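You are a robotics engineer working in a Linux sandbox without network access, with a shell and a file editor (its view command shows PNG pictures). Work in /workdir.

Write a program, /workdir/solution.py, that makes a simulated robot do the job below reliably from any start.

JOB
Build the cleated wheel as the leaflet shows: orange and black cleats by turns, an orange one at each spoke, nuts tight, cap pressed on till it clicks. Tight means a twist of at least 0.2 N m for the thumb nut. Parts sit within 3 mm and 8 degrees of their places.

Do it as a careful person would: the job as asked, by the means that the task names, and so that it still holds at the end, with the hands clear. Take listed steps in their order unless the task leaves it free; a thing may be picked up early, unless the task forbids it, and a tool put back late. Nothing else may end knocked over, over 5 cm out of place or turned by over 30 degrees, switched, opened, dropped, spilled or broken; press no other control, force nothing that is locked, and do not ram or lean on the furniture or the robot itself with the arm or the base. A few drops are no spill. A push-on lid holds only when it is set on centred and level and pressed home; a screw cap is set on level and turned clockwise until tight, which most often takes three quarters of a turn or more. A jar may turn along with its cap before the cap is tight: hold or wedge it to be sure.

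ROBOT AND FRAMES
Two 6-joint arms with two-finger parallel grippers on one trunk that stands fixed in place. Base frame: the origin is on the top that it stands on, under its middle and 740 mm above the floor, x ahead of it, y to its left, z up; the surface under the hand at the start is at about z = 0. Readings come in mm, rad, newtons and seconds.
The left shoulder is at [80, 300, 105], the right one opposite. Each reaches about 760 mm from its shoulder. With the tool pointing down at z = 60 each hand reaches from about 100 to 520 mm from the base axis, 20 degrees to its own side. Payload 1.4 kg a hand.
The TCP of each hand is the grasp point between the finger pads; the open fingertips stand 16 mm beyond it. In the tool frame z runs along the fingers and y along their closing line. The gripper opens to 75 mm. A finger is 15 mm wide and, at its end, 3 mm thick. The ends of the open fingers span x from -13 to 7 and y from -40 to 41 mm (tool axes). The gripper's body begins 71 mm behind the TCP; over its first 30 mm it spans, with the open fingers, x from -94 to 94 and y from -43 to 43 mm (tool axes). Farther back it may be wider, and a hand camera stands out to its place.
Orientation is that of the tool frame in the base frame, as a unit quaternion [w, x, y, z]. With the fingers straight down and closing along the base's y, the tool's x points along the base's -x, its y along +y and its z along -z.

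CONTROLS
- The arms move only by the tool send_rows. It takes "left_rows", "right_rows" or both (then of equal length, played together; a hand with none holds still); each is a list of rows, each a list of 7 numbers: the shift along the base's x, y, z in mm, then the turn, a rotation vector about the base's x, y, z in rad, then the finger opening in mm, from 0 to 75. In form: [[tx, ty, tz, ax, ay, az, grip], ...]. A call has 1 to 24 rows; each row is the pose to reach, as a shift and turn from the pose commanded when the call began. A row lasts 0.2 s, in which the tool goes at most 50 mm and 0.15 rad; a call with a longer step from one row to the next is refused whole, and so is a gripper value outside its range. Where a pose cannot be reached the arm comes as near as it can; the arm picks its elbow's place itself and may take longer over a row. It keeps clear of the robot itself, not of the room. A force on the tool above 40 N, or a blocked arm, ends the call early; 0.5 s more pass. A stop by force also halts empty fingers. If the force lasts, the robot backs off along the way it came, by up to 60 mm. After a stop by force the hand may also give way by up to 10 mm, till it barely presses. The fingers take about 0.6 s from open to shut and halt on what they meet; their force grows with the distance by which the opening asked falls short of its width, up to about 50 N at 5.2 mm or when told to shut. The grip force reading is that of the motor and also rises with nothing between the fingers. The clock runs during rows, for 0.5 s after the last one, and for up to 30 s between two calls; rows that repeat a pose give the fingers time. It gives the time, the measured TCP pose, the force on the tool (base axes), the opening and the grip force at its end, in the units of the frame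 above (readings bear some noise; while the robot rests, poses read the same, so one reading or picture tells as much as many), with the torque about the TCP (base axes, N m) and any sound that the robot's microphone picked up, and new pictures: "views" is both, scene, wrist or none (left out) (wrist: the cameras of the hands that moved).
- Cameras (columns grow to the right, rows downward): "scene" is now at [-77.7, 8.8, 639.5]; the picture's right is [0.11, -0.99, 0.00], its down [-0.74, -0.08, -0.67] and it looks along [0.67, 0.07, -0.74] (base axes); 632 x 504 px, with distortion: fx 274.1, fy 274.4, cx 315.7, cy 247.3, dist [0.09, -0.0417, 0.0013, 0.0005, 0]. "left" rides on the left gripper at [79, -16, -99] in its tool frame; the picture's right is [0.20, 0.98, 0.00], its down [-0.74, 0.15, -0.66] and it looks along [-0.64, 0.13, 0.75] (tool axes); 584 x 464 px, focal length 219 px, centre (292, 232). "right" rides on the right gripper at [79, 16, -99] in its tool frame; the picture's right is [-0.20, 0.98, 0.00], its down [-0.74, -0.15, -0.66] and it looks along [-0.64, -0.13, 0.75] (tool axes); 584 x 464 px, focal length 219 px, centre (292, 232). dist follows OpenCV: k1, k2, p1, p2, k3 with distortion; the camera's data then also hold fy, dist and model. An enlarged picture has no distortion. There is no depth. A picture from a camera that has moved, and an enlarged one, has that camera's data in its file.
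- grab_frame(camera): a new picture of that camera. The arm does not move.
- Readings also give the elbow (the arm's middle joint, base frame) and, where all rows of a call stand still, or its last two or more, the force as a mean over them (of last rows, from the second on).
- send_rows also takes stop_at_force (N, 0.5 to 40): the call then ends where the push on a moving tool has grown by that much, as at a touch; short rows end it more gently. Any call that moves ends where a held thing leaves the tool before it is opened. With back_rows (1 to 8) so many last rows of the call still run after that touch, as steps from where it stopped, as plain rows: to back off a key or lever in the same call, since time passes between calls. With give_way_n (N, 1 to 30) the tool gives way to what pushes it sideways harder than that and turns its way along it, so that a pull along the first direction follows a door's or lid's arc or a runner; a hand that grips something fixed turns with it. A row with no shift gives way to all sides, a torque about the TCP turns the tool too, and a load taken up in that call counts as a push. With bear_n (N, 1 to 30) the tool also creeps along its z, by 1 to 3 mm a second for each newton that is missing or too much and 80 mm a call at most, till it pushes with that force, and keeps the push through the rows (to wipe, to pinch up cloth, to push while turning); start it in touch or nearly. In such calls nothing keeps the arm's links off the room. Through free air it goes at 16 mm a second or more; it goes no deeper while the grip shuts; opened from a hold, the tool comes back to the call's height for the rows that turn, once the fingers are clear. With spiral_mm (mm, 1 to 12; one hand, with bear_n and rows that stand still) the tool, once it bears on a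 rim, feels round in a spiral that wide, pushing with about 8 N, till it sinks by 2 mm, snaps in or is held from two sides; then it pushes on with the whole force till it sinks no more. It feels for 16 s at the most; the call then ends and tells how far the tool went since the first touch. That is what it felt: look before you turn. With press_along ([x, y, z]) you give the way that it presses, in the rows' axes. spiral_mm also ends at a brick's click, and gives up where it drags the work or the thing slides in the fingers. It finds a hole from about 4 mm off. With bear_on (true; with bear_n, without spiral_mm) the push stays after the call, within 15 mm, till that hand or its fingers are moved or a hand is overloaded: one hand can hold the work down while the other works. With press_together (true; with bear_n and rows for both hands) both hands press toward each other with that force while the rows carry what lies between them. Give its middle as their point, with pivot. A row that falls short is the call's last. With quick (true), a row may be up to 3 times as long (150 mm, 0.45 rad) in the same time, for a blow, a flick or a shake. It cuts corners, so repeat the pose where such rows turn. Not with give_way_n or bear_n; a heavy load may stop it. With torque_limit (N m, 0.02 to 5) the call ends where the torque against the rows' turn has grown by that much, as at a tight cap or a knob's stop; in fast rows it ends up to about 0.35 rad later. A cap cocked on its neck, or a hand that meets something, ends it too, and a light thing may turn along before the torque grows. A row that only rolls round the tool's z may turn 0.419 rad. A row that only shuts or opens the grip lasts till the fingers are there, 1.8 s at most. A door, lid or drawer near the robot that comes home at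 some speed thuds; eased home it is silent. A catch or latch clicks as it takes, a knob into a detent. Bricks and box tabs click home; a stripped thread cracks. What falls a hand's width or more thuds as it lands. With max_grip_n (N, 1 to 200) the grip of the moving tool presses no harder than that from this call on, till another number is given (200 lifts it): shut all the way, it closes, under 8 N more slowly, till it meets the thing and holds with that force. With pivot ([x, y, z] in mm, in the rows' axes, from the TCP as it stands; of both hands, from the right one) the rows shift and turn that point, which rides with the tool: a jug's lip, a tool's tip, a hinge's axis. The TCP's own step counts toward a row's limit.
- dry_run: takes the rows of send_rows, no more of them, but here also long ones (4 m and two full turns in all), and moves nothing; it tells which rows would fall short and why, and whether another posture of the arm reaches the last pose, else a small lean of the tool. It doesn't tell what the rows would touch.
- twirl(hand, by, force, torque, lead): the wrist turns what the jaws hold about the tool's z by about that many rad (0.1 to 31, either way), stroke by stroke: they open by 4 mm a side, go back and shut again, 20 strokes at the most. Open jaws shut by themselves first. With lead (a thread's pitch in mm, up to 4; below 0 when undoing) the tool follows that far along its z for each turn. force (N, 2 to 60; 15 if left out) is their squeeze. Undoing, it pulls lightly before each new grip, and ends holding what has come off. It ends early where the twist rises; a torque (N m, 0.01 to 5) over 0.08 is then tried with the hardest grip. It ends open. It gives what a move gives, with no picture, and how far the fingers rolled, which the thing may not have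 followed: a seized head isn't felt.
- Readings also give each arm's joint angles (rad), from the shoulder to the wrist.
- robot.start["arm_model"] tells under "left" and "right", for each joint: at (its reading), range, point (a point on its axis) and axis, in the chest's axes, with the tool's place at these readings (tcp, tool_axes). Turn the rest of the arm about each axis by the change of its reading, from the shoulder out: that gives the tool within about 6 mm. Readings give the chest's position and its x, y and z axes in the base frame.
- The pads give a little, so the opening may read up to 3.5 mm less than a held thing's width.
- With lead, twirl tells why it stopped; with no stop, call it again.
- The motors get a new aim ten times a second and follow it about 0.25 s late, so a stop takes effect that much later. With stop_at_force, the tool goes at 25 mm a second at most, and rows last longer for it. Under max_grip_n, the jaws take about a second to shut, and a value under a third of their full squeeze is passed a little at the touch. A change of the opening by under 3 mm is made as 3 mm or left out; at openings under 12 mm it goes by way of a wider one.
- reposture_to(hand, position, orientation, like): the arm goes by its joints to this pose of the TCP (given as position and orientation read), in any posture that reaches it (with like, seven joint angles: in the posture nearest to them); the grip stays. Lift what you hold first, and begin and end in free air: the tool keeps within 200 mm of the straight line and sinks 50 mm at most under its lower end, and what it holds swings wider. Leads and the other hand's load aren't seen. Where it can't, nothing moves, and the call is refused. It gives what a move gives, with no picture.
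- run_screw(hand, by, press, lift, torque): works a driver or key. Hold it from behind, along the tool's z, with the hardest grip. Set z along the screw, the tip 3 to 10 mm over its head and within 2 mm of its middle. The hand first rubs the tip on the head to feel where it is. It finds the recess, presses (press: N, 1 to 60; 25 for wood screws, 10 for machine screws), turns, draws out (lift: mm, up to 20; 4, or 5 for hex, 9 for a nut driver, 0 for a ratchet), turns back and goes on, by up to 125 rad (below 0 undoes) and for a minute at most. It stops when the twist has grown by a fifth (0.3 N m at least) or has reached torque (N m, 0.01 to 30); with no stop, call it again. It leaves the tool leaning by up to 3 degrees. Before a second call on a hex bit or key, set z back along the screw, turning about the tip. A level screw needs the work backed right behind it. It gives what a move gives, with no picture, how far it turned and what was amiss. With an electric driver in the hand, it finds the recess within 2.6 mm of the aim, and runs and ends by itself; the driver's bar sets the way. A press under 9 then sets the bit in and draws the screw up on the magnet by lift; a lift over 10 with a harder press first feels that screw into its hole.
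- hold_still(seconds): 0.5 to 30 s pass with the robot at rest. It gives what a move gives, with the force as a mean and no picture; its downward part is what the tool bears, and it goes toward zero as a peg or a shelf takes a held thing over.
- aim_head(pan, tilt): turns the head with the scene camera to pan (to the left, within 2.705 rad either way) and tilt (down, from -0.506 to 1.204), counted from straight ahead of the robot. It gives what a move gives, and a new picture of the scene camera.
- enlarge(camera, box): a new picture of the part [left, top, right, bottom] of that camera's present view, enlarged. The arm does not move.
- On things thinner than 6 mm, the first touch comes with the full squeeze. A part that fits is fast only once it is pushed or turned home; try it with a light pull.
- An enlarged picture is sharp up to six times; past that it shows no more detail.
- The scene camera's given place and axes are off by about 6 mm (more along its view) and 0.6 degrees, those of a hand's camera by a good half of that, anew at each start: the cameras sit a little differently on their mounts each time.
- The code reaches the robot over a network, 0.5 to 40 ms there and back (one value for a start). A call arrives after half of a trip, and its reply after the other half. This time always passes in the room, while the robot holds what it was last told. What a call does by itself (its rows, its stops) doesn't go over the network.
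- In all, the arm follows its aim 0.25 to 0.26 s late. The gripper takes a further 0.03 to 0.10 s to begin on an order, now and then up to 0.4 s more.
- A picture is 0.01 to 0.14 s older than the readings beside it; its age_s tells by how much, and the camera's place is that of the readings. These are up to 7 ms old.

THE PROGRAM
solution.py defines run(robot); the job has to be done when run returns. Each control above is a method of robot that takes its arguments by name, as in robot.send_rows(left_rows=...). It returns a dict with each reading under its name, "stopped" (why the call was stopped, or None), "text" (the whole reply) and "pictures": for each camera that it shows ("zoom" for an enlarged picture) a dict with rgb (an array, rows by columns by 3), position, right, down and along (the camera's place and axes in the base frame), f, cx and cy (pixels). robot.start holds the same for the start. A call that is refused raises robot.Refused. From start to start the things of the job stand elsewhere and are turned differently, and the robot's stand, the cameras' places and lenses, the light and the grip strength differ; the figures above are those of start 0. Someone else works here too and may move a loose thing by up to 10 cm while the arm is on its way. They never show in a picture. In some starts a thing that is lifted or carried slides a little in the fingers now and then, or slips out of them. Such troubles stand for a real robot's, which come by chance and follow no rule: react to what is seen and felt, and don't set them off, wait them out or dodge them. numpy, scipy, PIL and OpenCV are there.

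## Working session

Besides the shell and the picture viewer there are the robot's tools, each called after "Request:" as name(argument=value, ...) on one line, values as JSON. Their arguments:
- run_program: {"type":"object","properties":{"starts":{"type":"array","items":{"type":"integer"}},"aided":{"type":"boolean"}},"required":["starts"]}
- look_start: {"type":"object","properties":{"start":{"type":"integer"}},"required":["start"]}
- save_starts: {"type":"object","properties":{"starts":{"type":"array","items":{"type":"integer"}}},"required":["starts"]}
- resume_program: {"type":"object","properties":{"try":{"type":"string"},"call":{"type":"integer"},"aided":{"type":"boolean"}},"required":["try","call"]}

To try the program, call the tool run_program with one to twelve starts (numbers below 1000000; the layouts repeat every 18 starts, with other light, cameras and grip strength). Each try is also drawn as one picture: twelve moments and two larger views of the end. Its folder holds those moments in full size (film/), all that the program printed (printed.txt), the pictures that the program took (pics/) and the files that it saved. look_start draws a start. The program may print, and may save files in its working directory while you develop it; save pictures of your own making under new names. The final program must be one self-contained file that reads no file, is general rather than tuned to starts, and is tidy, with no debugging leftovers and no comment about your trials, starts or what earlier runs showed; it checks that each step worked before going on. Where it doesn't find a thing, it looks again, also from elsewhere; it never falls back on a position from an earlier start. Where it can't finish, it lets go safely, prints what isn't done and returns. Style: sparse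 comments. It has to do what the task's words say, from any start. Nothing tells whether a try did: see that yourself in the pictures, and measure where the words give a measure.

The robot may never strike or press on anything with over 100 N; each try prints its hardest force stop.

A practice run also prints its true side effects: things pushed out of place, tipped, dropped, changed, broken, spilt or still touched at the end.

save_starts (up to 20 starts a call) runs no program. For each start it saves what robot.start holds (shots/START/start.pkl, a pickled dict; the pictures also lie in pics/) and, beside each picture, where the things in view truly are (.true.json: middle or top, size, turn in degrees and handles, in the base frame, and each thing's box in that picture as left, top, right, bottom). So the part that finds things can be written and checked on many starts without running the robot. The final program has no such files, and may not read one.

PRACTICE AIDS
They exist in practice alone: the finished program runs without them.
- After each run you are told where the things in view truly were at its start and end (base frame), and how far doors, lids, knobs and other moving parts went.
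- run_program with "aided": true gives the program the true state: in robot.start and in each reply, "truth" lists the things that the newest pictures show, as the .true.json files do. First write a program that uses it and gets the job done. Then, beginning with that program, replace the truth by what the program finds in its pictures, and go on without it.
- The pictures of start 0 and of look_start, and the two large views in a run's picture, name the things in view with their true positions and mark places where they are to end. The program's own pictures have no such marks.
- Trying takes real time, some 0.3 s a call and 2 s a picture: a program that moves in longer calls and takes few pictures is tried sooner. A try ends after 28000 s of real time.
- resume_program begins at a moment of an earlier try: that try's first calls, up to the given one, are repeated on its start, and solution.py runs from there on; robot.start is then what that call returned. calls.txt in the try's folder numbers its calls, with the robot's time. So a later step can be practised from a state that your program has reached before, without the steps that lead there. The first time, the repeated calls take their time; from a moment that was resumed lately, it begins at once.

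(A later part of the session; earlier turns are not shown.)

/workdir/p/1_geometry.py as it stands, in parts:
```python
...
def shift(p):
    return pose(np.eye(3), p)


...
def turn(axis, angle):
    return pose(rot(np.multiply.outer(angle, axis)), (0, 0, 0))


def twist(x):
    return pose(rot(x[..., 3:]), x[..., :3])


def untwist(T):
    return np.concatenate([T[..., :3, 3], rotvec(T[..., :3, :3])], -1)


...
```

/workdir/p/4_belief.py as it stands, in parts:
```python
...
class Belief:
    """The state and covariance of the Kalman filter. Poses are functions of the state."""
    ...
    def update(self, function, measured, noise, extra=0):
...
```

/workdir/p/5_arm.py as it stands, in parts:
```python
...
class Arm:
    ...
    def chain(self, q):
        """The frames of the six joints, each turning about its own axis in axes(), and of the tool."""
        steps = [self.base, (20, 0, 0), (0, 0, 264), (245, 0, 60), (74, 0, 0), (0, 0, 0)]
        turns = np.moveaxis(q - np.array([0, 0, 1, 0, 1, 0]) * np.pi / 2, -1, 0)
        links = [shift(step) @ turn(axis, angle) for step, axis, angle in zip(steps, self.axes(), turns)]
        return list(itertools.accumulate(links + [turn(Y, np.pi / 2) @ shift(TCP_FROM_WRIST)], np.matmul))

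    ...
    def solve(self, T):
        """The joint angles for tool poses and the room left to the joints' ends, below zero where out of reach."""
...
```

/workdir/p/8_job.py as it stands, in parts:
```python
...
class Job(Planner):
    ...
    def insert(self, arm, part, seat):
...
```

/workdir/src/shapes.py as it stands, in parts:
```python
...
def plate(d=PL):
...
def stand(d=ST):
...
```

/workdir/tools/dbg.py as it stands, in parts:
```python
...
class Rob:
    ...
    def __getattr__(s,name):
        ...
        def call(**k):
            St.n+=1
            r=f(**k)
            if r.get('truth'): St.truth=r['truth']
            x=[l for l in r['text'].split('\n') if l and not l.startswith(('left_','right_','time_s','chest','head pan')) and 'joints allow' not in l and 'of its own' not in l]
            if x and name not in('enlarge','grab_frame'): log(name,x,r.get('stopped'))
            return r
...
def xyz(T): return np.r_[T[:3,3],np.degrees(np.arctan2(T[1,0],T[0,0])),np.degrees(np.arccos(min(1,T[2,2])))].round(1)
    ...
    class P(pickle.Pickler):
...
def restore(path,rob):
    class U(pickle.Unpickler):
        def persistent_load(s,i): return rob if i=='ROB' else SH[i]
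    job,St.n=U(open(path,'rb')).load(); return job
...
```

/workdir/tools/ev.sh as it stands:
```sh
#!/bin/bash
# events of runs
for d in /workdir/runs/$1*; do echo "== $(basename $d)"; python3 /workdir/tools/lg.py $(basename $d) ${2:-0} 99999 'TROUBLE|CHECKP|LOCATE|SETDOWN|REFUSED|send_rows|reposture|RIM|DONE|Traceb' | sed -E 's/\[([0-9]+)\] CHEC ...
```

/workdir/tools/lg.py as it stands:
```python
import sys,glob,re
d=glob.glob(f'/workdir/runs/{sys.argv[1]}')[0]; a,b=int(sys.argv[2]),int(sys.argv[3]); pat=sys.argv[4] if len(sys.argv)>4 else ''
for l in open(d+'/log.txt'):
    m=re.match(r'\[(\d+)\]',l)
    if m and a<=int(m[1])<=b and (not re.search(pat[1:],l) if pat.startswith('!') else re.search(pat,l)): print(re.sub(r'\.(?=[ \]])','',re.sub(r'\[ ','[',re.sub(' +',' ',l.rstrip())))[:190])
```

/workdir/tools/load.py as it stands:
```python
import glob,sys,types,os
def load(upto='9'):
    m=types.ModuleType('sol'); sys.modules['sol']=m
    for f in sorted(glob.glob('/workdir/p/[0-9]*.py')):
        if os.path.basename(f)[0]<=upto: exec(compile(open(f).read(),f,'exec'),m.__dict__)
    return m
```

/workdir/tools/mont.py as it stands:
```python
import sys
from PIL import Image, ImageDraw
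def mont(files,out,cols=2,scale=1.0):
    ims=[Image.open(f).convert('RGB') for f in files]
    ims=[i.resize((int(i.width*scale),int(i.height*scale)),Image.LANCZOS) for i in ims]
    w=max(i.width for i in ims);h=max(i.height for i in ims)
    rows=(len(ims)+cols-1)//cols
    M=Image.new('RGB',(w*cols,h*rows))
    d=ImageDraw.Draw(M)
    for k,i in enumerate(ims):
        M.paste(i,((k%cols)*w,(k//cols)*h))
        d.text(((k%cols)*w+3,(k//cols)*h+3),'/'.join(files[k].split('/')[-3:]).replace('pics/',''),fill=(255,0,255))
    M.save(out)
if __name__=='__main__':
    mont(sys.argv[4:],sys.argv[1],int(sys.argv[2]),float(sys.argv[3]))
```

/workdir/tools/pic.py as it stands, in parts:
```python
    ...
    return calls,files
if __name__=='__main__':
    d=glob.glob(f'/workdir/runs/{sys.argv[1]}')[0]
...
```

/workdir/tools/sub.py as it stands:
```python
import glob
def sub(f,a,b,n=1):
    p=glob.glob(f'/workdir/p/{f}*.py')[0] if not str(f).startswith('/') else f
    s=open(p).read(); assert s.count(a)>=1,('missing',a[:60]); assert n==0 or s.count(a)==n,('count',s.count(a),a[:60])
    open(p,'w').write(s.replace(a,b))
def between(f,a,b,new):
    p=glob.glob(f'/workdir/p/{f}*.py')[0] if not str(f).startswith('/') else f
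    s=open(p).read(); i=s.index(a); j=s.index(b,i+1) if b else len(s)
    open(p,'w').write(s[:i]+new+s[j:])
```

```bash
cd /workdir; tools/ev.sh 039
```

```text
== 039_start11
43;78;120;150;181;209;240;272;304;347;[396] RIM;409;445;[497] RIM;518;549;[553] TROUBLE the clamp plate is not where it was;[557] (row 3: the arm would meet the other arm; short by 40.0 mm and 0.035 rad)'] None;[558] TROUBLE the right arm stopped: out of reach;[559] (row 1: the arm would meet the other arm; short by 15.0 mm and 0.017 rad)'] None;[560] TROUBLE the right arm stopped: out of reach;[561] (row 1: the arm would meet the other arm; short by 15.0 mm and 0.017 rad)'] None;[562] TROUBLE the right arm stopped: out of reach;[563] (row 1: the arm would meet the other arm; short by 14.0 mm and 0.017 rad)'] None;[564] TROUBLE the right arm stopped: out of reach;[565] (row 1: the arm would meet the other arm; short by 15.0 mm and 0.017 rad)'] None;[566] TROUBLE the right arm stopped: out of reach;[567] (row 1: the arm would meet the other arm; short by 14.0 mm and 0.017 rad)'] None;[568] TROUBLE the right arm stopped: out of reach;[569] (row 1: the arm would meet the other arm; short by 14.0 mm and 0.017 rad)'] None;[570] TROUBLE the right arm stopped: out of reach;[571] (row 1: the arm would meet the other arm; short by 13.0 mm and 0.017 rad)'] None;[572] TROUBLE the right arm stopped: out of reach;[573] (row 1: the arm would meet the other arm; short by 13.0 mm and 0.017 rad)'] None;[574] TROUBLE the right arm stopped: out of reach;[574] Traceback (most recent call last):;

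== 039_start13
53;85;123;154;186;218;253;[253] TROUBLE no way to take the orange cleat;[253] TROUBLE no way to take the orange cleat;[253] TROUBLE no way to take the orange cleat;[253] TROUBLE no way to take the orange cleat;[253] TROUBLE no way to take the orange cleat;[253] TROUBLE no way to take the orange cleat;[253] TROUBLE no way to take the orange cleat;[253] TROUBLE no way to take the orange cleat;[253] TROUBLE no way to take the orange cleat;[253] TROUBLE no way to take the orange cleat;[253] Traceback (most recent call last):;

== 039_start5
42;[45] TROUBLE the drum is not where it was;84;127;175;203;244;277;309;347;390;430;477;520;553;[557] TROUBLE the clamp plate is not where it was;[568] (row 12: the arm would meet the robot's body; short by 11.0 mm and 0.0 rad)"] None;[569] TROUBLE the right arm stopped: out of reach;[573] TROUBLE the clamp plate is not where it was;[574] (row 16: the arm would meet the other arm; short by 6.0 mm and 0.017 rad)'] None;[575] TROUBLE the left arm stopped: out of reach;[576] (row 1: the arm would meet the other arm; short by 14.0 mm and 0.052 rad)'] None;[577] REFUSED it found no way there; nothing moved;[578] REFUSED it found no way there; nothing moved;[579] TROUBLE the left arm stopped: out of reach;[588] TROUBLE the clamp plate is not where it was;[592] (row 4: the arm would meet the other arm; short by 37.0 mm and 0.035 rad)'] None;[593] TROUBLE the right arm stopped: out of reach;[594] (row 1: the arm would meet the other arm; short by 14.0 mm and 0.017 rad)'] None;[595] TROUBLE the right arm stopped: out of reach;[603] TROUBLE the clamp plate is not where it was;[606] (row 11: the arm can't take that pose from this posture; short by 7.0 mm and 0.017 rad)"] None;[607] TROUBLE the left arm stopped: out of reach;[607] Traceback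 (most recent call last):;

== 039_start9
56;86;[97] SETDOWN;156;198;234;277;314;[324] SETDOWN;[386] RIM;429;459;[496] RIM;525;559;591;625;[635] SETDOWN;675;725;882;972;1068;[1125] send_rows ['stops so far: 1, the hardest at 61 N', 'stopped in row 2 (right hand): the force on the too;[1126] reposture_to ['stops so far: 1, the hardest at 61 N'] None;[1126] TROUBLE the right arm stopped: stopped in row 2 (right hand): the force on the tool passed its limit at;[1127] send_rows ['stops so far: 1, the hardest at 61 N'] None;[1128] send_rows ['stops so far: 1, the hardest at 61 N'] None;1131;[1132] send_rows ['stops so far: 1, the hardest at 61 N'] None;[1134] send_rows ['stops so far: 1, the hardest at 61 N'] None;[1136] send_rows ['stops so far: 1, the hardest at 61 N'] None;[1138] send_rows ['stops so far: 1, the hardest at 61 N'] None;[1139] send_rows ['stops so far: 1, the hardest at 61 N'] None;[1140] send_rows ['stops so far: 1, the hardest at 61 N'] None;[1141] send_rows ['stops so far: 1, the hardest at 61 N'] None;[1142] send_rows ['stops so far: 1, the hardest at 61 N'] None;[1143] send_rows ['stops so far: 1, the hardest at 61 N'] None;[1144] send_rows ['stops so far: 1, the hardest at 61 N'] None;[1146] send_rows ['stops so far: 1, the hardest at 61 N'] None;[1150] send_rows ['stops so far: 1, the hardest at 61 N'] None;[1153] send_rows ['stops so far: 1, the hardest at 61 N'] None;[1157] send_rows ['stops so far: 1, the hardest at 61 N'] None;[1158] send_rows ['stops so far: 1, the hardest at 61 N'] None;[115
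```

```bash
cd /workdir && sed -i "s/'chest','head pan')/'chest','head pan','stops so far')/" tools/dbg.py; python3 tools/lg.py 039_start9 1085 1177 'SINK|PECK|miss|SEATED|PLAN|TROUBLE|snap' | cut -c1-100; python3 tools/lg.py 039_start11 549 557; python3 tools/lg.py 039_start5 553 557
```

```text
[1086] miss [-0.34 -1.21 45.42 1.86 -0.93 0.1 ]
[1089] miss [-0.35 0.07 39.46 -9.61 4.19 7.37]
[1090] PECK [0.48 0.66 31.67 15.65 -8.23 -2.75]
[1091] SINK 0 31.7 [-1.3 -0.6 7.9]
[1092] SINK 3 30.7 [-2.1 -0.1 8.8]
[1093] SINK 6 28.8 [-0.6 -0.4 11.9]
[1094] SINK 9 26.1 [-0.6 -0.3 13.7]
[1095] SINK 12 23.9 [-2.6 -0.9 17.2]
[1096] SINK 15 20.5 [-0.2 1.2 17.1]
[1097] SINK 15 14.8 [-1.3 -0.3 17.9]
[1098] SINK 15 12.5 [-2.3 -1.1 17.3]
[1099] SINK 18 9.0 [-1 0.2 20.7]
[1100] SINK 18 7.7 [-3 -0.1 22.5]
[1103] miss [0.02 0.42 10.78 23.03 -5.74 2.1 ]
[1108] SEATED [-0.02 0.21 10.55 1.7 -1.07 -0.01]
[1113] SINK 0 11.7 [0.2 -0.7 -0.3]
[1114] SINK 0 10.6 [1.1 1.6 4.4]
[1115] SINK 3 9.9 [0.3 1.9 11.3]
[1116] SINK 6 9.8 [0.2 0.3 15 ]
[1117] SINK 9 9.7 [0.9 -0.4 19.3]
[1118] SINK 12 9.6 [0.8 -0.2 20.5]
[1119] SINK 15 9.3 [-0.2 0.1 23.1]
[1120] SINK 18 7.7 [0.3 -0.4 24.8]
[1121] SINK 21 6.7 [1.1 -0.4 29.1]
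[1122] SINK 24 6.5 [-0.1 -0.1 30.6]
[1123] SINK 27 6.4 [0.3 0.2 37 ]
[1124] SINK 30 6.2 [0.1 1 38.5]
[1126] TROUBLE the right arm stopped: stopped in row 2 (right hand): the force on the tool passed it
[1131] SEATED [-0.01 0.12 -0.14 1.69 -0.94 -0.02]
[1131] PLAN cap 1.51 right 1 10.0
[1149] miss [-0.27 -1.19 31.82 8.86 -2.38 -2.11]
[1152] miss [0.53 0.2 20.61 -4.84 -1.81 -0.48]
[1156] miss [-1.08 -0.76 16.41 4.95 0.43 -0.51]
[1161] miss [0.08 0.05 14.3 0.51 -0.23 -0.18]
[1162] PECK [0.09 -0.08 1.26 6.4 -0.63 1.38]
[1163] SINK 0 1.1 [-0.8 -1.1 7.6]
[1164] SINK 3 0.9 [-0.3 0.3 11 ]
[1165] SINK 6 0.8 [-1.2 0.1 14 ]
[1166] send_rows ['heard: snap', 'stops so far: 1, the hardest at 61 N'] None
[1166] SINK 9 -0.6 [-0.2 1.6 17.3]
[1170] miss [0.1 -0.02 0.16 9.05 1.8 -3.71]
[1175] SEATED [0.02 -0.26 -0.08 1.07 -0.19 0.03]
[549] match#534 scene black cleat sup 0.76 col 0.92 n 39 chi 1.0 [-0.3 0.1 -0.4 0.3 -0.3 1.5]
[549] match#535 scene black cleat loose sup 0.76 col 0.92 n 39 chi 0.1 [-0 0.1 -0.7 0.1 -0.5 1.7]
[549] SEATED [0.29 0.09 0.05 0.07 0.89 2.98]
[549] CHECKPOINT 549 cpu 53
[549] PLAN clamp plate 2.35 right 66 0.0
[550] move left 2 [393 197 307] err [-1.4 -0.4 -4 ] [-0 -2 17 -2 -8 -10] F [0.3 -0.6 1.2]
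[552] move right 2 [-93 157 73] err [-0.7 -0.2 -1.1] [2 -0 4 -3 3 3] F [0.4 -0.6 0.2]
[553] match#536 right clamp plate sup 0.31 col 1.00 n 422 chi 26.0 [-0.3 0.6 6.9 -0.6 -6.2 -2 ]
[553] match#537 right clamp plate loose sup 0.33 col 1.00 n 422 chi 27.0 [-0.4 0.7 7.1 -1.2 -5.7 -2.8]
[553] TROUBLE the clamp plate is not where it was
[554] grip left (np.float64(85.0),) 75.0 0.0
[555] move left 6 [391 197 353] err [-0.6 0.3 3.1] [-4 -9 3 -8 -7 -1] F [0.3 1 -1 ]
[556] move left 1 [278 300 294] err [-0.8 1.5 1.5] [-1 -8 1 -3 10 10] F [0.5 -1.2 2 ]
[557] send_rows ['right hand out of reach, approached as far as the arm can: row 3 (row 3: the arm would meet the other arm; short by 40.0 mm and 0.035 rad)'] None
[553] match#524 scene black cleat sup 0.46 col 1.00 n 102 chi 1.8 [-0.5 -0.1 0.5 1.1 -1 0.1]
[553] match#525 scene black cleat loose sup 0.47 col 1.00 n 102 chi 0.2 [-0.1 0.1 1.6 1.8 0.5 4.2]
[553] SEATED [-0.52 0 0.32 0.38 -1.14 -10.85]
[553] CHECKPOINT 553 cpu 55
[553] PLAN clamp plate 2.03 right 30 0.0
[554] move left 1 [393 197 307] err [2.4 -3.1 1.9] [4 10 -18 -1 -6 -4] F [-0.5 0.7 -0.2]
[556] move right 3 [-71 187 72] err [-2 -0.1 2.6] [4 -10 9 -7 1 5] F [-1.2 1.1 0.1]
[557] match#526 right clamp plate sup 0.19 col 1.00 n 431 chi 18.2 [0.9 -1.1 5.6 -7.4 -3.6 -2.7]
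[557] match#527 right clamp plate loose sup 0.20 col 1.00 n 431 chi 18.9 [1.8 -0.9 5.7 -8.3 -2.7 -9.1]
[557] TROUBLE the clamp plate is not where it was
```

```bash
cd /workdir && python3 tools/lg.py 039_start9 1106 1126 'bearing|move|send' | cut -c1-260| awk 'NR<8||NR>17'; grep '^\[1125' runs/039_start9/log.txt | cut -c1-400; python3 tools/lg.py 039_start9 1109 1111 match; O=runs/039_start; python3 tools/mont.py tmp/a.png 2 1 ${O}11/ov/537.jpg ${O}5/ov/527.jpg
```

```text
[1107] match#762 right bearing sup 0.18 col 0.89 n 160 chi 3.6 [-0.3 1.2 0.6 -3.6 -2.3 -0.1]
[1107] match#763 right bearing loose sup 0.82 col 0.93 n 160 chi 2.2 [0.2 0 11.2 6.1 -2.3 -0.1]
[1108] match#764 scene bearing sup 0.77 col 0.96 n 179 chi 0.5 [-0.2 0.1 -0.4 1.8 -2 -0 ]
[1108] match#765 scene bearing loose sup 0.77 col 0.96 n 179 chi 0.3 [-0.2 0.1 -0.4 1.7 -1.8 -0 ]
[1109] move right 1 [239 -318 156] err [0.6 0.1 0.2] [4 7 -6 4 4 -0] F [-0.8 0 -1 ]
[1111] move right 2 [239 -318 137] err [0.6 1.1 1.4] [3 -7 -2 -2 -4 -1] F [0.9 -0.2 0.9]
[1113] move right 1 [239 -318 133] err [1.6 0.5 -0.3] [2 7 -4 -2 -1 3] F [0.2 -0.7 -0.3]
[1124] move right 1 [239 -318 121] err [1 0 5.7] [3 -3 -21 17 2 -2] F [0.1 1 38.5]
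[1125] send_rows ['stops so far: 1, the hardest at 61 N', 'stopped in row 2 (right hand): the force on the tool passed its limit at 61 N (the readings are from after the stop); the commanded
[1125] send_rows ['stops so far: 1, the hardest at 61 N', 'stopped in row 2 (right hand): the force on the tool passed its limit at 61 N (the readings are from after the stop); the commanded pose is now the measured one'] stopped in row 2 (right hand): the force on the tool passed its limit at 61 N (the readings are from after the stop); the commanded pose is now the measured one
[1110] match right stand hidden
[1110] match right drum hidden
[1110] match#766 right clamp plate sup 0.73 col 1.00 n 336 chi 0.7 [0.3 -0.7 -0 -0.9 -0.7 1 ]
```

View /workdir/tmp/a.png

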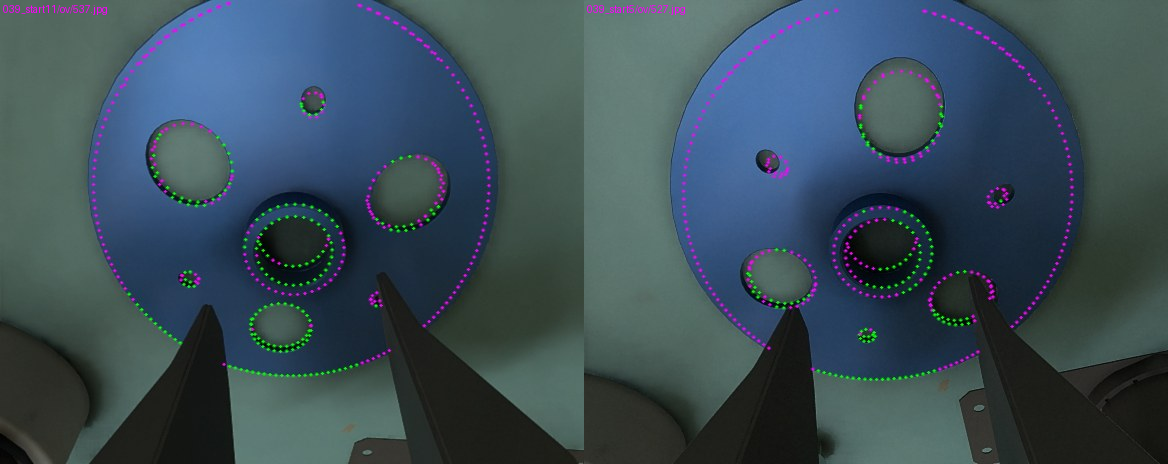

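```bash
cd /workdir && python3 tools/lg.py 039_start5 44 52 'drum'; cat > tmp/t8.py <<'E'
import sys,time,glob,pickle; sys.path.insert(0,'/workdir/tools')
import os; os.chdir('/workdir/tmp')
import dbg; from dbg import S,np
for st,cks in ((5,(42,84,309,553)),(11,(43,78,272,549)),(9,(56,86,725,1068))):
    for c in cks:
        job=dbg.restore(f'/workdir/runs/039_start{st}/ck/{c}.pkl',None); a=job.arms[1]; b=job.belief
        print(st,c,(b.x[a.offsets]*1e3).round(1),(np.sqrt(b.P.diagonal()[a.offsets])*1e3).round(1),dbg.xyz(job.stand.at()),dbg.xyz(job.plate.at())[:3])
    M=pickle.load(open(f'/workdir/runs/039_start{st}/m.pkl','rb'))
    for name in ('cleat holder','clamp plate'):
        print(name,[m['q']['right'][0].round(2).tolist() for m in M if m['name']==name and m['eye']=='right'][:9:4])
E
python3 tmp/t8.py
```

```text
[45] match#43 right drum sup 0.02 col 1.00 n 585 chi 0.0 [0.1 -0.1 -0.1 -0.1 0.3 0.1]
[45] match#44 right drum loose sup 0.04 col 1.00 n 585 chi 2.4 [4.2 -12.1 0.1 0.1 0.1 -0.8]
[45] TROUBLE the drum is not where it was
[49] match#45 scene drum sup 0.69 col 1.00 n 706 chi 1.4 [1.2 1.4 -0.6 -0.2 -0.4 -156.6]
[49] match#46 scene drum sup 0.85 col 1.00 n 702 chi 0.8 [1.5 1 -0.8 -0.1 0.3 104.7]
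[49] match#47 scene drum sup 0.84 col 1.00 n 711 chi 1.4 [1.8 0.6 -0.6 -0.1 -0.3 -156.7]
[49] match#48 scene drum sup 0.83 col 1.00 n 698 chi 9.2 [1.9 0.2 -0.6 0.1 -0.3 -418.4]
[49] match#49 scene drum sup 0.69 col 1.00 n 709 chi 1.4 [1.8 -0.4 -0.6 -0.4 -0 -156.6]
[49] match#50 scene drum sup 0.69 col 1.00 n 700 chi 0.8 [1.6 -0.8 -0.7 0.1 0.4 104.7]
[49] match#51 scene drum sup 0.69 col 1.00 n 707 chi 1.4 [1.4 -1.2 -0.6 -0.4 0.2 -156.6]
[49] match#52 scene drum sup 0.70 col 1.00 n 701 chi 0.8 [1 -1.5 -0.7 0.3 0.3 104.7]
[49] match#53 scene drum sup 0.85 col 1.00 n 702 chi 0.8 [1.5 1 -0.8 -0.1 0.3 104.7]
[49] find drum scene True [174.5 -90.6 -0.1 106 0 ]
[49] PLAN drum 1.29 right 16 10.0
5 42 [ -3.    0.6   7.9  -2.1  -5.4 -50.6   1.1] [4.9 4.2 5.  4.  2.3 5.6 1.1] [ 317.7 -213.5    0.1  -45.5    0.2] [-69.5 187.   -0. ]
5 84 [ -5.   -5.6  15.9  -4.9  -0.7 -50.2  -1.1] [4.2 3.1 3.4 2.9 1.8 4.5 0.5] [ 316.8 -215.    -0.3  -45.6    0.2] [-69.9 186.5  -0. ]
5 309 [ -6.5  -6.4  16.2  -5.2  -4.3 -55.   -0.3] [3.9 1.8 2.4 2.  1.1 3.8 0.1] [ 316.4 -214.9    0.2  -45.5    0.3] [-70.9 186.2   0. ]
5 553 [ -5.6  -4.7  15.6  -5.3  -4.8 -54.4  -0.5] [3.8 1.4 1.9 1.7 1.  3.7 0.1] [ 316.3 -214.5    0.2  -45.5    0.4] [-71.3 186.5  -0. ]
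cleat holder [[0.13, 0.72, 0.92, 1.49, 1.57, -1.87], [0.07, 0.5, 1.26, 1.3, 1.73, 1.19], [-0.06, 0.39, 1.45, 1.3, 1.57, 1.08]]
clamp plate [[1.76, 0.91, 0.71, 1.45, 1.57, 1.86], [1.79, 0.68, 1.13, 0.91, 1.3, -0.5]]
11 43 [-21.4  -1.7   8.   -0.4  31.4  77.9   0. ] [5.1 4.2 5.1 4.1 2.3 5.6 1.1] [ 320.  -218.     0.2  -46.3    0.2] [-93.8 151.6  -0. ]
11 78 [-17.9  -6.2  16.7  -4.2  36.   83.6  -0.6] [4.2 3.1 3.5 3.  1.9 4.5 0.5] [ 318.7 -218.1   -0.3  -46.4    0.2] [-92.8 155.2   0. ]
11 272 [-15.8  -6.4  14.8  -2.9  34.4  83.7  -0.3] [3.9 1.8 2.4 2.1 1.2 3.8 0.1] [ 318.1 -217.4    0.3  -46.4    0.3] [-93.3 156.3   0. ]
11 549 [-15.5  -3.8  13.3  -2.6  34.2  83.5  -0.1] [3.8 1.4 2.  1.8 0.9 3.7 0.1] [ 318.2 -217.3    0.4  -46.4    0.4] [-93.2 157.4   0.1]
cleat holder [[-0.19, 0.32, 1.54, 1.27, 1.54, 1.97], [0.09, 0.69, 0.97, 1.34, 1.66, 0.67], [-0.08, 0.39, 1.45, 1.3, 1.54, 0.52]]
clamp plate [[1.82, 0.91, 0.72, 1.48, 1.54, 1.42]]
9 56 [ 19.  -16.4   5.  -47.5 -10.6  -5.   -2.2] [10.1  6.5  4.6  5.5  6.1 10.5  0.8] [ 236.9 -319.6    0.1  -88.5    0.1] [219.1 102.1  -0.1]
9 86 [ 23.9  -5.4   1.4 -48.5  -7.   -2.8  -2.1] [5.5 3.6 3.2 2.9 2.7 5.6 0.4] [ 237.8 -319.     0.1  -88.6    0.1] [220.  102.5  -0.1]
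9 725 [ 27.6   5.3  -2.4 -50.2  -6.6  -0.7  -0.7] [2.6 1.4 1.8 1.6 1.  3.8 0.1] [ 237.4 -318.4    0.2  -88.4    0.6] [ 238.1 -318.3   80.2]
9 1068 [ 27.8   5.4  -2.2 -50.4  -7.   -1.1  -0.6] [2.5 1.3 1.7 1.5 0.9 3.7 0.1] [ 237.5 -318.3    0.3  -88.4    0.6] [ 238.1 -318.2   80.2]
cleat holder [[-1.23, -0.4, 2.24, 1.35, 1.58, 1.77], [-0.97, 0.05, 1.87, 1.27, 1.57, 0.45], [-1.09, -0.19, 2.07, 1.14, 1.64, 0.33]]
clamp plate [[1.18, 0.64, 1.16, 1.22, 1.52, -0.3], [1.17, 0.67, 1.31, 1.04, 1.52, -0.31], [-0.1, -0.33, 1.96, 1.42, 1.51, -0.43]]
```

```bash
cd /workdir && cat > tools/bundle.py <<'E'
import sys,glob,pickle,json; sys.path.insert(0,'/workdir/tools')
from load import load; S=load(); import numpy as np
from scipy.optimize import least_squares
np.set_printoptions(precision=1,suppress=True,linewidth=200)
class R: pass
def data(run,st,name):
    lay=st%18
    r=R(); r.start=pickle.load(open(f'/workdir/shots/{lay}/start.pkl','rb'))
    arm=S.Arm(r,S.Belief(),name)
    tr=json.load(open(glob.glob(f'/workdir/shots/{lay}/pics/*scene.true.json')[0])); tr=tr if isinstance(tr,list) else tr['things']
    mid=lambda n:np.mean([x['middle'] for x in tr if n in x['name']],0)[:2]
    sx={5:(318,-212.5),11:(318,-212.3),9:(225.5,-325),13:(225.3,-325)}.get(lay,(275,-75.3))
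    xy={'wheel':sx,'cleat holder':mid('cleat'),'drum':mid('drum'),'clamp plate':mid('plate')}
    D=[]
    for m in pickle.load(open(f'/workdir/runs/{run}_start{st}/m.pkl','rb')):
        if m['eye']!=name or m['held'] or m['sup']<0.55 or m['name'] not in('stand','drum','clamp plate','cleat holder'): continue
        T=m['T']@S.twist(m['x']); W=m['cam']@T
        on=m['name']=='stand' or W[2,3]>20
        z={'stand':0,'drum':34,'clamp plate':80}[m['name']] if on else 0
        p=xy['wheel' if on else m['name']]
        if S.norm(W[:2,3]-p)>25: continue
        C=S.inv(m['info']+np.eye(6)*1e-3)+np.diag([.3]*3+[.002]*3)**2
        D.append(dict(key=(m['name'],on),p=np.r_[p,z+1],yaw=np.arctan2(W[1,0],W[0,0]),T=T,L=np.linalg.cholesky(S.inv(C)).T,q=m['q'][name][0],play=m['q'][name][1],n=m['n']))
    keep=[]
    for d in D:
        if all(k['key']!=d['key'] or S.norm(k['q']-d['q'])>.12 for k in keep): keep.append(d)
    return arm,keep
TERMS=dict(off=[.05]*6,eye=[4]*3+[.006]*3,tool=[10]*3+[.05]*3,base=[10]*3+[.03]*3,gain=[.03]*6,sag=[.03]*3,sin=[.02]*12,sin2=[.01]*12,link=[5]*3)
def fit(arm,D,terms):
    keys=sorted({d['key'] for d in D}); ki=np.array([keys.index(d['key']) for d in D])
    yaw0=np.array([[d['yaw'] for d in D if d['key']==k][0] for k in keys])
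    q=np.array([d['q'] for d in D]); P=np.array([d['p'] for d in D]); T=np.array([d['T'] for d in D]); L=np.array([d['L'] for d in D])
    sig=np.concatenate([TERMS[t] for t in terms]+[[.5,.5,.3,.002,.002,.1]]*len(keys)); cuts=np.cumsum([len(TERMS[t]) for t in terms])
    def unpack(u):
        parts=np.split(u*sig,cuts); v={t:np.zeros(len(TERMS[t])) for t in TERMS}; v.update(zip(terms,parts)); return v,parts[-1].reshape(-1,6)
    def res(u,raw=False):
        v,o=unpack(u); qq=q+v['off']+v['gain']*(q-[0,0,1.57,1.2,1.57,0])+v['sin'][:6]*np.sin(q)+v['sin'][6:]*np.cos(q)+v['sin2'][:6]*np.sin(2*q)+v['sin2'][6:]*np.cos(2*q)
        F=arm.chain(q); rad=[S.norm((f[:,:3,3]-arm.base)[:,:2],axis=1) for f in F]
        qq[:,1:4]+=v['sag']*np.c_[rad[4]-20,rad[4]-20-264*np.sin(q[:,1]),rad[5]-rad[3]]/300
        F=arm.chain(qq); E=F[-1].copy(); E[:,:3,3]+=v['link'][0]*F[1][:,:3,2]+v['link'][1]*F[2][:,:3,0]+v['link'][2]*F[3][:,:3,0]
        C=S.shift(arm.base)@S.twist(v['base'])@S.shift(-arm.base)@E@S.twist(v['tool'])@arm.eye.local@S.twist(v['eye'])
        e=S.untwist(S.inv(T)@S.inv(C)@S.shift(P)@S.turn(S.Z,yaw0[ki])@S.twist(o[ki]))
        return e if raw else np.r_[(L@e[...,None]).ravel(),u]
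    r=least_squares(res,np.zeros(len(sig)),loss='soft_l1',f_scale=2,max_nfev=15)
    return 2*r.cost/len(D)/6,unpack(r.x)[0],res(r.x,True)
SETS=[('039',9,'right'),('039',9,'left'),('039',5,'right'),('039',11,'right'),('039',13,'right'),('035',3,'right'),('035',4,'right'),('035',4,'left'),('035',3,'left')]
if __name__=='__main__':
    for run,st,name in SETS:
        arm,D=data(run,st,name)
        print(run,st,name,len(D),*[f"{'+'.join(t)}:{fit(arm,D,['off','eye']+t)[0]:.2f}" for t in ([],['tool'],['base'],['gain'],['sag'],['sin'],['link'],['tool','base','gain','sag','sin','link'])],flush=True)
E
time python3 tools/bundle.py
```

```text
Traceback (most recent call last):
  File "/workdir/tools/bundle.py", line 49, in <module>
    arm,D=data(run,st,name)
          ~~~~^^^^^^^^^^^^^
  File "/workdir/tools/bundle.py", line 13, in data
    xy={'wheel':sx,'cleat holder':mid('cleat'),'drum':mid('drum'),'clamp plate':mid('plate')}
                                  ~~~^^^^^^^^^
  File "/workdir/tools/bundle.py", line 11, in <lambda>
    mid=lambda n:np.mean([x['middle'] for x in tr if n in x['name']],0)[:2]
                          ~^^^^^^^^^^
KeyError: 'middle'

real	0m0.961s
user	0m1.020s
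sys	0m0.107s
```

```bash
cd /workdir && head -c 300 shots/9/pics/*scene.true.json | tr -d '\n '; K=$(python3 -c "
import json,glob
d=json.load(open(glob.glob('shots/9/pics/*scene.true.json')[0])); d=d if isinstance(d,list) else d['things']; print([k for k in d[0] if 'middle' in k][0])"); sed -i "s/x\['middle'\]/x['$K']/" tools/bundle.py; echo; time python3 tools/bundle.py
```

```text
{"time_s":0.0,"things":[{"name":"wheeldrum","centre":[182.0,-127.0,23.0],"size":[150.0,150.0,46.0],"yaw":-108.0,"tilt":0,"foot_top_z":[0.0,46.0],"box":[277,265,345,335]},{"name":"tallcleat","centre":[147.0,-453.0,27.0],"size":[25.0,14.0,45.0],"yaw":-81.0,"tilt"Traceback (most recent call last):
  File "<string>", line 3, in <module>
    d=json.load(open(glob.glob('shots/9/pics/*scene.true.json')[0])); d=d if isinstance(d,list) else d['things']; print([k for k in d[0] if 'middle' in k][0])
                                                                                                                        ~~~~~~~~~~~~~~~~~~~~~~~~~~~~~~~~~~^^^
IndexError: list index out of range
Traceback (most recent call last):
  File "/workdir/tools/bundle.py", line 49, in <module>
    arm,D=data(run,st,name)
          ~~~~^^^^^^^^^^^^^
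  File "/workdir/tools/bundle.py", line 13, in data
    xy={'wheel':sx,'cleat holder':mid('cleat'),'drum':mid('drum'),'clamp plate':mid('plate')}
                                  ~~~^^^^^^^^^
  File "/workdir/tools/bundle.py", line 11, in <lambda>
    mid=lambda n:np.mean([x[''] for x in tr if n in x['name']],0)[:2]
                          ~^^^^
KeyError: ''

real	0m0.827s
user	0m0.937s
sys	0m0.070s
```

```bash
cd /workdir && sed -i "s/x\[''\]/x['centre']/" tools/bundle.py; time python3 tools/bundle.py
```

```text
039 9 right 96 :1.52 tool:2.36 base:0.44 gain:1.27 sag:1.80 sin:1.41 link:2.99 tool+base+gain+sag+sin+link:0.33
039 9 left 6 :1.99 tool:1.87 base:1.21 gain:1.84 sag:1.98 sin:1.81 link:1.86 tool+base+gain+sag+sin+link:0.68
039 5 right 63 :1.09 tool:1.12 base:0.75 gain:0.81 sag:1.06 sin:0.77 link:1.06 tool+base+gain+sag+sin+link:0.60
039 11 right 65 :1.39 tool:1.05 base:0.69 gain:0.89 sag:1.02 sin:0.86 link:1.10 tool+base+gain+sag+sin+link:0.57
039 13 right 30 :0.67 tool:0.66 base:0.49 gain:0.57 sag:0.56 sin:0.57 link:0.66 tool+base+gain+sag+sin+link:0.37
035 3 right 66 :1.65 tool:1.65 base:0.74 gain:1.13 sag:1.56 sin:1.04 link:1.62 tool+base+gain+sag+sin+link:0.58
035 4 right 73 :1.58 tool:2.56 base:0.70 gain:1.25 sag:1.53 sin:1.18 link:1.58 tool+base+gain+sag+sin+link:0.61
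035 4 left 13 :2.78 tool:2.68 base:0.83 gain:1.42 sag:1.88 sin:1.30 link:1.83 tool+base+gain+sag+sin+link:0.49
035 3 left 18 :1.73 tool:1.90 base:0.67 gain:1.26 sag:1.68 sin:1.14 link:1.30 tool+base+gain+sag+sin+link:0.51
real	0m51.081s
user	1m35.125s
sys	0m0.124s
```

```bash
cd /workdir && cat > tmp/t9.py <<'E'
import sys; sys.path.insert(0,'/workdir/tools')
from bundle import *
TERMS['off'][0]=1e-5
for run,st,name in SETS+[('035',1,'right'),('035',1,'left'),('035',2,'right'),('035',2,'left')]:
    arm,D=data(run,st,name); c,v,e=fit(arm,D,['off','eye','base'])
    print(st,name[0],f'{c:.2f}','base',v['base']*[1,1,1,1e3,1e3,1e3],'off',(v['off'][1:]*1e3).round(),'rms',e.std(0)*[1,1,1,1e3,1e3,1e3])
    if len(D)>50:
        for t in ('tool','gain','sag','link'):
            c,v,e=fit(arm,D,['off','eye','base',t]); print('     ',t,f'{c:.2f}',v[t]*np.where(np.array(TERMS[t])<1,1e3,1))
E
OMP_NUM_THREADS=1 python3 tmp/t9.py | sed 's/  */ /g'
```

```text
9 r 0.44 base [-12.2 -2.1 -2.2 -0.9 -13. 1.2] off [ 9. -3. -49. -6. 0.] rms [0.4 0.3 0.4 2.1 2.3 2.4]
 tool 0.47 [-3.3 -3.6 -1.5 1.1 -5.7 2.5]
 gain 0.40 [-1. 6.6 1.1 -6.1 -8.7 -0.3]
 sag 0.41 [ 7.8 4.9 -1.3]
 link 0.43 [-0.1 -1.1 0.1]
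9 l 1.23 base [ 3.3 1.5 3.2 8.1 -47.6 25.7] off [ 25. 15. 10. -84. -51.] rms [0.1 0.6 0.6 0.7 1.1 6.7]
5 r 0.75 base [ 3.1 -1.1 -3.3 1.3 -25.4 5.9] off [ 16. 9. 4. -10. -64.] rms [0.6 0.6 0.4 4.4 3.1 3.2]
 tool 0.74 [ -1.3 0.3 1. 6.2 -2.4 -32.8]
 gain 0.67 [-6.4 2. -1.3 -4.2 1.9 1.5]
 sag 0.69 [ 9.1 -3.1 22.7]
 link 0.70 [-0.3 -1.5 -1.3]
11 r 0.69 base [ 2.4 -2.3 -3.3 0.7 -17.6 12.2] off [11. 6. 5. 31. 86.] rms [0.5 0.5 0.4 2.3 2.5 2.5]
 tool 0.68 [-2. 1.8 -2.1 -1.1 -3.2 41.9]
 gain 0.63 [-3.8 0.9 -1.2 -6. 1.4 2.1]
 sag 0.65 [ 4.9 9.6 22.4]
 link 0.66 [-0.1 -1. -2.1]
13 r 0.49 base [-1.1 -1.2 -3. 0.7 -9.8 1.2] off [ 5. -3. -1. 3. 38.] rms [0.4 0.3 0.6 2.7 2.9 3.1]
3 r 0.74 base [ 9.9 -0. -6.5 5.1 -21.6 17. ] off [ 24. -10. 53. 41. 19.] rms [0.5 0.5 0.4 3.1 3.1 2.8]
 tool 0.73 [-0.1 0.1 -7.4 1.1 2.7 9.5]
 gain 0.66 [-1. 5.4 -0.2 -7. 8.7 1. ]
 sag 0.65 [ 6.2 26.4 36.4]
 link 0.67 [ 0.3 -1.2 -5.1]
4 r 0.70 base [ 12.1 0.1 -5.1 5.2 -13.4 14. ] off [11. 5. 45. 32. -3.] rms [0.5 0.5 0.4 2.5 3. 2.2]
 tool 0.70 [ 2.5 -0.2 -6.4 1.3 -1.4 -1.4]
 gain 0.67 [ 1.9 8.6 1.5 -1.3 3.8 -0.3]
 sag 0.66 [ 5.9 15. 13.1]
 link 0.68 [ 0.5 -0.8 -2.3]
4 l 0.83 base [ -5.6 0.7 0.3 2.1 -19. -4.6] off [ 16. 3. -29. 18. 78.] rms [0.4 0.4 0.3 3. 3.3 1.9]
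3 l 0.67 base [ -5.3 -0.8 0.4 2.2 -12.8 -8.4] off [ 10. -2. -20. 34. 60.] rms [0.4 0.5 0.3 2.2 2.5 1.9]
1 r 0.87 base [ 17.2 0.7 -6.9 -1.4 -15.9 9.5] off [ 16. -3. 77. 16. -14.] rms [0.6 0.6 0.4 2.8 2.8 2.9]
 tool 0.87 [-1.4 -1.8 -4.9 -0. -7.6 -5.6]
 gain 0.83 [ 1.3 9.1 1.7 -3.7 5.6 0.3]
 sag 0.83 [ 6.9 3.7 41. ]
 link 0.84 [ 0.6 -0.6 -4.4]
1 l 0.66 base [-11. 2.7 1.4 7. -18.5 11.1] off [ 13. 2. -45. -38. 18.] rms [0.3 0.5 0.3 1.9 2.2 3. ]
2 r 0.84 base [ -1.4 1.2 -4.1 2.9 -22.2 15.5] off [ 16. 2. -11. 40. -5.] rms [0.6 0.5 0.5 2.9 4.4 2.9]
 tool 0.84 [-2. -0.6 -5. 0.4 -2.5 -2.2]
 gain 0.79 [ 0.1 6.7 -0.1 -3.1 4.5 0.7]
 sag 0.80 [ 7. 10. 12.2]
 link 0.81 [-0.5 -1.1 -1.4]
2 l 0.73 base [-12.5 -5.6 0.7 5. -25. -4.9] off [ 15. -3. -46. 27. -68.] rms [0.4 0.2 0.5 1.5 1.3 3.2]
```

```bash
cd /workdir && python3 - <<'E'
import sys; sys.path.insert(0,'/workdir/tools')
from sub import *
f='/workdir/tools/bundle.py'
sub(f,"        F=arm.chain(qq);","""        qq[:,:5]+=v['s']*np.c_[[-d['play'] for d in D],np.sin(np.cumsum(q[:,1:4],1)),np.cos(q[:,4])]
        F=arm.chain(qq);""")
sub(f,"link=[5]*3)","link=[5]*3,s=[.004]+[.02]*4)")
E
cat > tmp/t9.py <<'E'
import sys; sys.path.insert(0,'/workdir/tools')
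from bundle import *
TERMS['off'][0]=1e-5; V=[]
for run,st,name in SETS+[('035',1,'right'),('035',1,'left'),('035',2,'right'),('035',2,'left')]:
    arm,D=data(run,st,name); c,v,e=fit(arm,D,['off','eye','base','s'])
    out=[]
    for p in ((397,-296,118),(300,-200,60),(300,-300,60)):
        T=S.shift(np.array(p)*(1,arm.sign,1))@S.turn(S.Y,np.pi); q=arm.solve(T)[0]; qq=q+v['off']; qq[1:5]+=v['s'][1:]*np.r_[np.sin(np.cumsum(q[1:4])),np.cos(q[4])]
        out+=list((S.shift(arm.base)@S.twist(v['base'])@S.shift(-arm.base)@arm.chain(qq)[-1]-T)[:3,3])
    V.append(np.r_[v['base']*[1,1,1,1e3,1e3,1e3],v['off'][1:]*1e3,v['s']*1e3,out])
    print(st,name[0],f'{c:.2f}',*[a.round().astype(int) for a in np.split(V[-1],(6,11,16,19,22))])
V=np.delete(V,1,0)
for f in (np.mean,np.std): print(*np.split(f(V,0),(6,11,16,19,22)))
E
OMP_NUM_THREADS=1 python3 tmp/t9.py | sed 's/  */ /g'
```

```text
9 r 0.36 [-12 -2 0 0 -11 1] [ 5 -13 -50 -6 0] [ 1 7 14 8 11] [ 0 -1 -1] [-1 3 0] [ 1 -1 0]
9 l 1.11 [ 3 2 3 8 -50 24] [ 31 15 26 -78 -40] [ 0 -3 -2 -17 18] [-6 -1 10] [-7 1 7] [-6 -3 8]
5 r 0.52 [ 3 0 -1 -1 -23 3] [ 7 15 0 -10 -64] [2 7 1 9 5] [0 0 0] [-1 -2 -1] [-1 -1 -1]
11 r 0.52 [ 3 -2 -1 0 -18 11] [ 8 3 0 31 88] [ 1 3 10 9 1] [ 0 1 -1] [ 0 -1 -2] [ 0 0 -1]
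13 r 0.37 [-1 -1 -4 0 -8 1] [ 3 -13 -5 3 39] [ 2 11 17 0 -2] [ 0 0 -4] [ 0 0 -3] [ 0 0 -3]
3 r 0.46 [ 10 1 -4 3 -19 16] [ 16 -13 47 40 18] [ 2 6 12 11 0] [-1 0 -1] [ 1 -5 -1] [ 0 -2 0]
4 r 0.47 [ 12 0 -4 4 -13 13] [ 8 0 40 31 -4] [ 2 5 10 7 3] [ 0 -1 -2] [ 1 -6 -2] [ 0 -2 -2]
4 l 0.44 [ -6 1 1 2 -16 -3] [ 4 17 -31 16 72] [ 2 13 -11 13 8] [ 0 -1 1] [ 0 -2 0] [ 0 -1 1]
3 l 0.26 [ -5 0 0 2 -10 -9] [ 5 3 -24 35 52] [ 2 5 0 -3 5] [0 0 0] [ 1 -1 -1] [0 1 0]
1 r 0.60 [ 17 1 -5 -3 -15 9] [ 11 6 74 15 -14] [ 2 5 -6 12 5] [0 1 0] [ 1 -6 -1] [0 0 0]
1 l 0.58 [-11 3 1 6 -17 10] [ 10 4 -49 -35 18] [ 1 5 2 6 -1] [ 0 -1 0] [-2 -4 0] [ 0 -1 0]
2 r 0.59 [ -1 1 -3 1 -20 16] [ 10 18 -14 39 -5] [ 2 6 -12 6 1] [ 1 0 -2] [ 1 -1 -3] [ 0 -2 -2]
2 l 0.33 [-12 -7 -3 2 -16 -7] [ 11 1 -48 31 -82] [ 3 7 -2 3 -2] [ 0 0 -3] [ 1 -4 -4] [ 0 0 -3]
[ -0.2 -0.5 -1.8 1.4 -15.5 5. ] [ 8.1 2.3 -5. 15.7 9.8] [1.8 6.6 3. 6.8 2.8] [-0.1 -0.3 -1.1] [ 0.2 -2.4 -1.5] [-0. -0.6 -1. ]
[9.3 2.2 2.1 2.4 4.1 8.2] [ 3.5 10.5 38.8 22.6 47.9] [0.5 2.5 9.2 4.7 3.8] [0.4 0.5 1.4] [0.9 2.5 1.3] [0.4 0.8 1.3]
```

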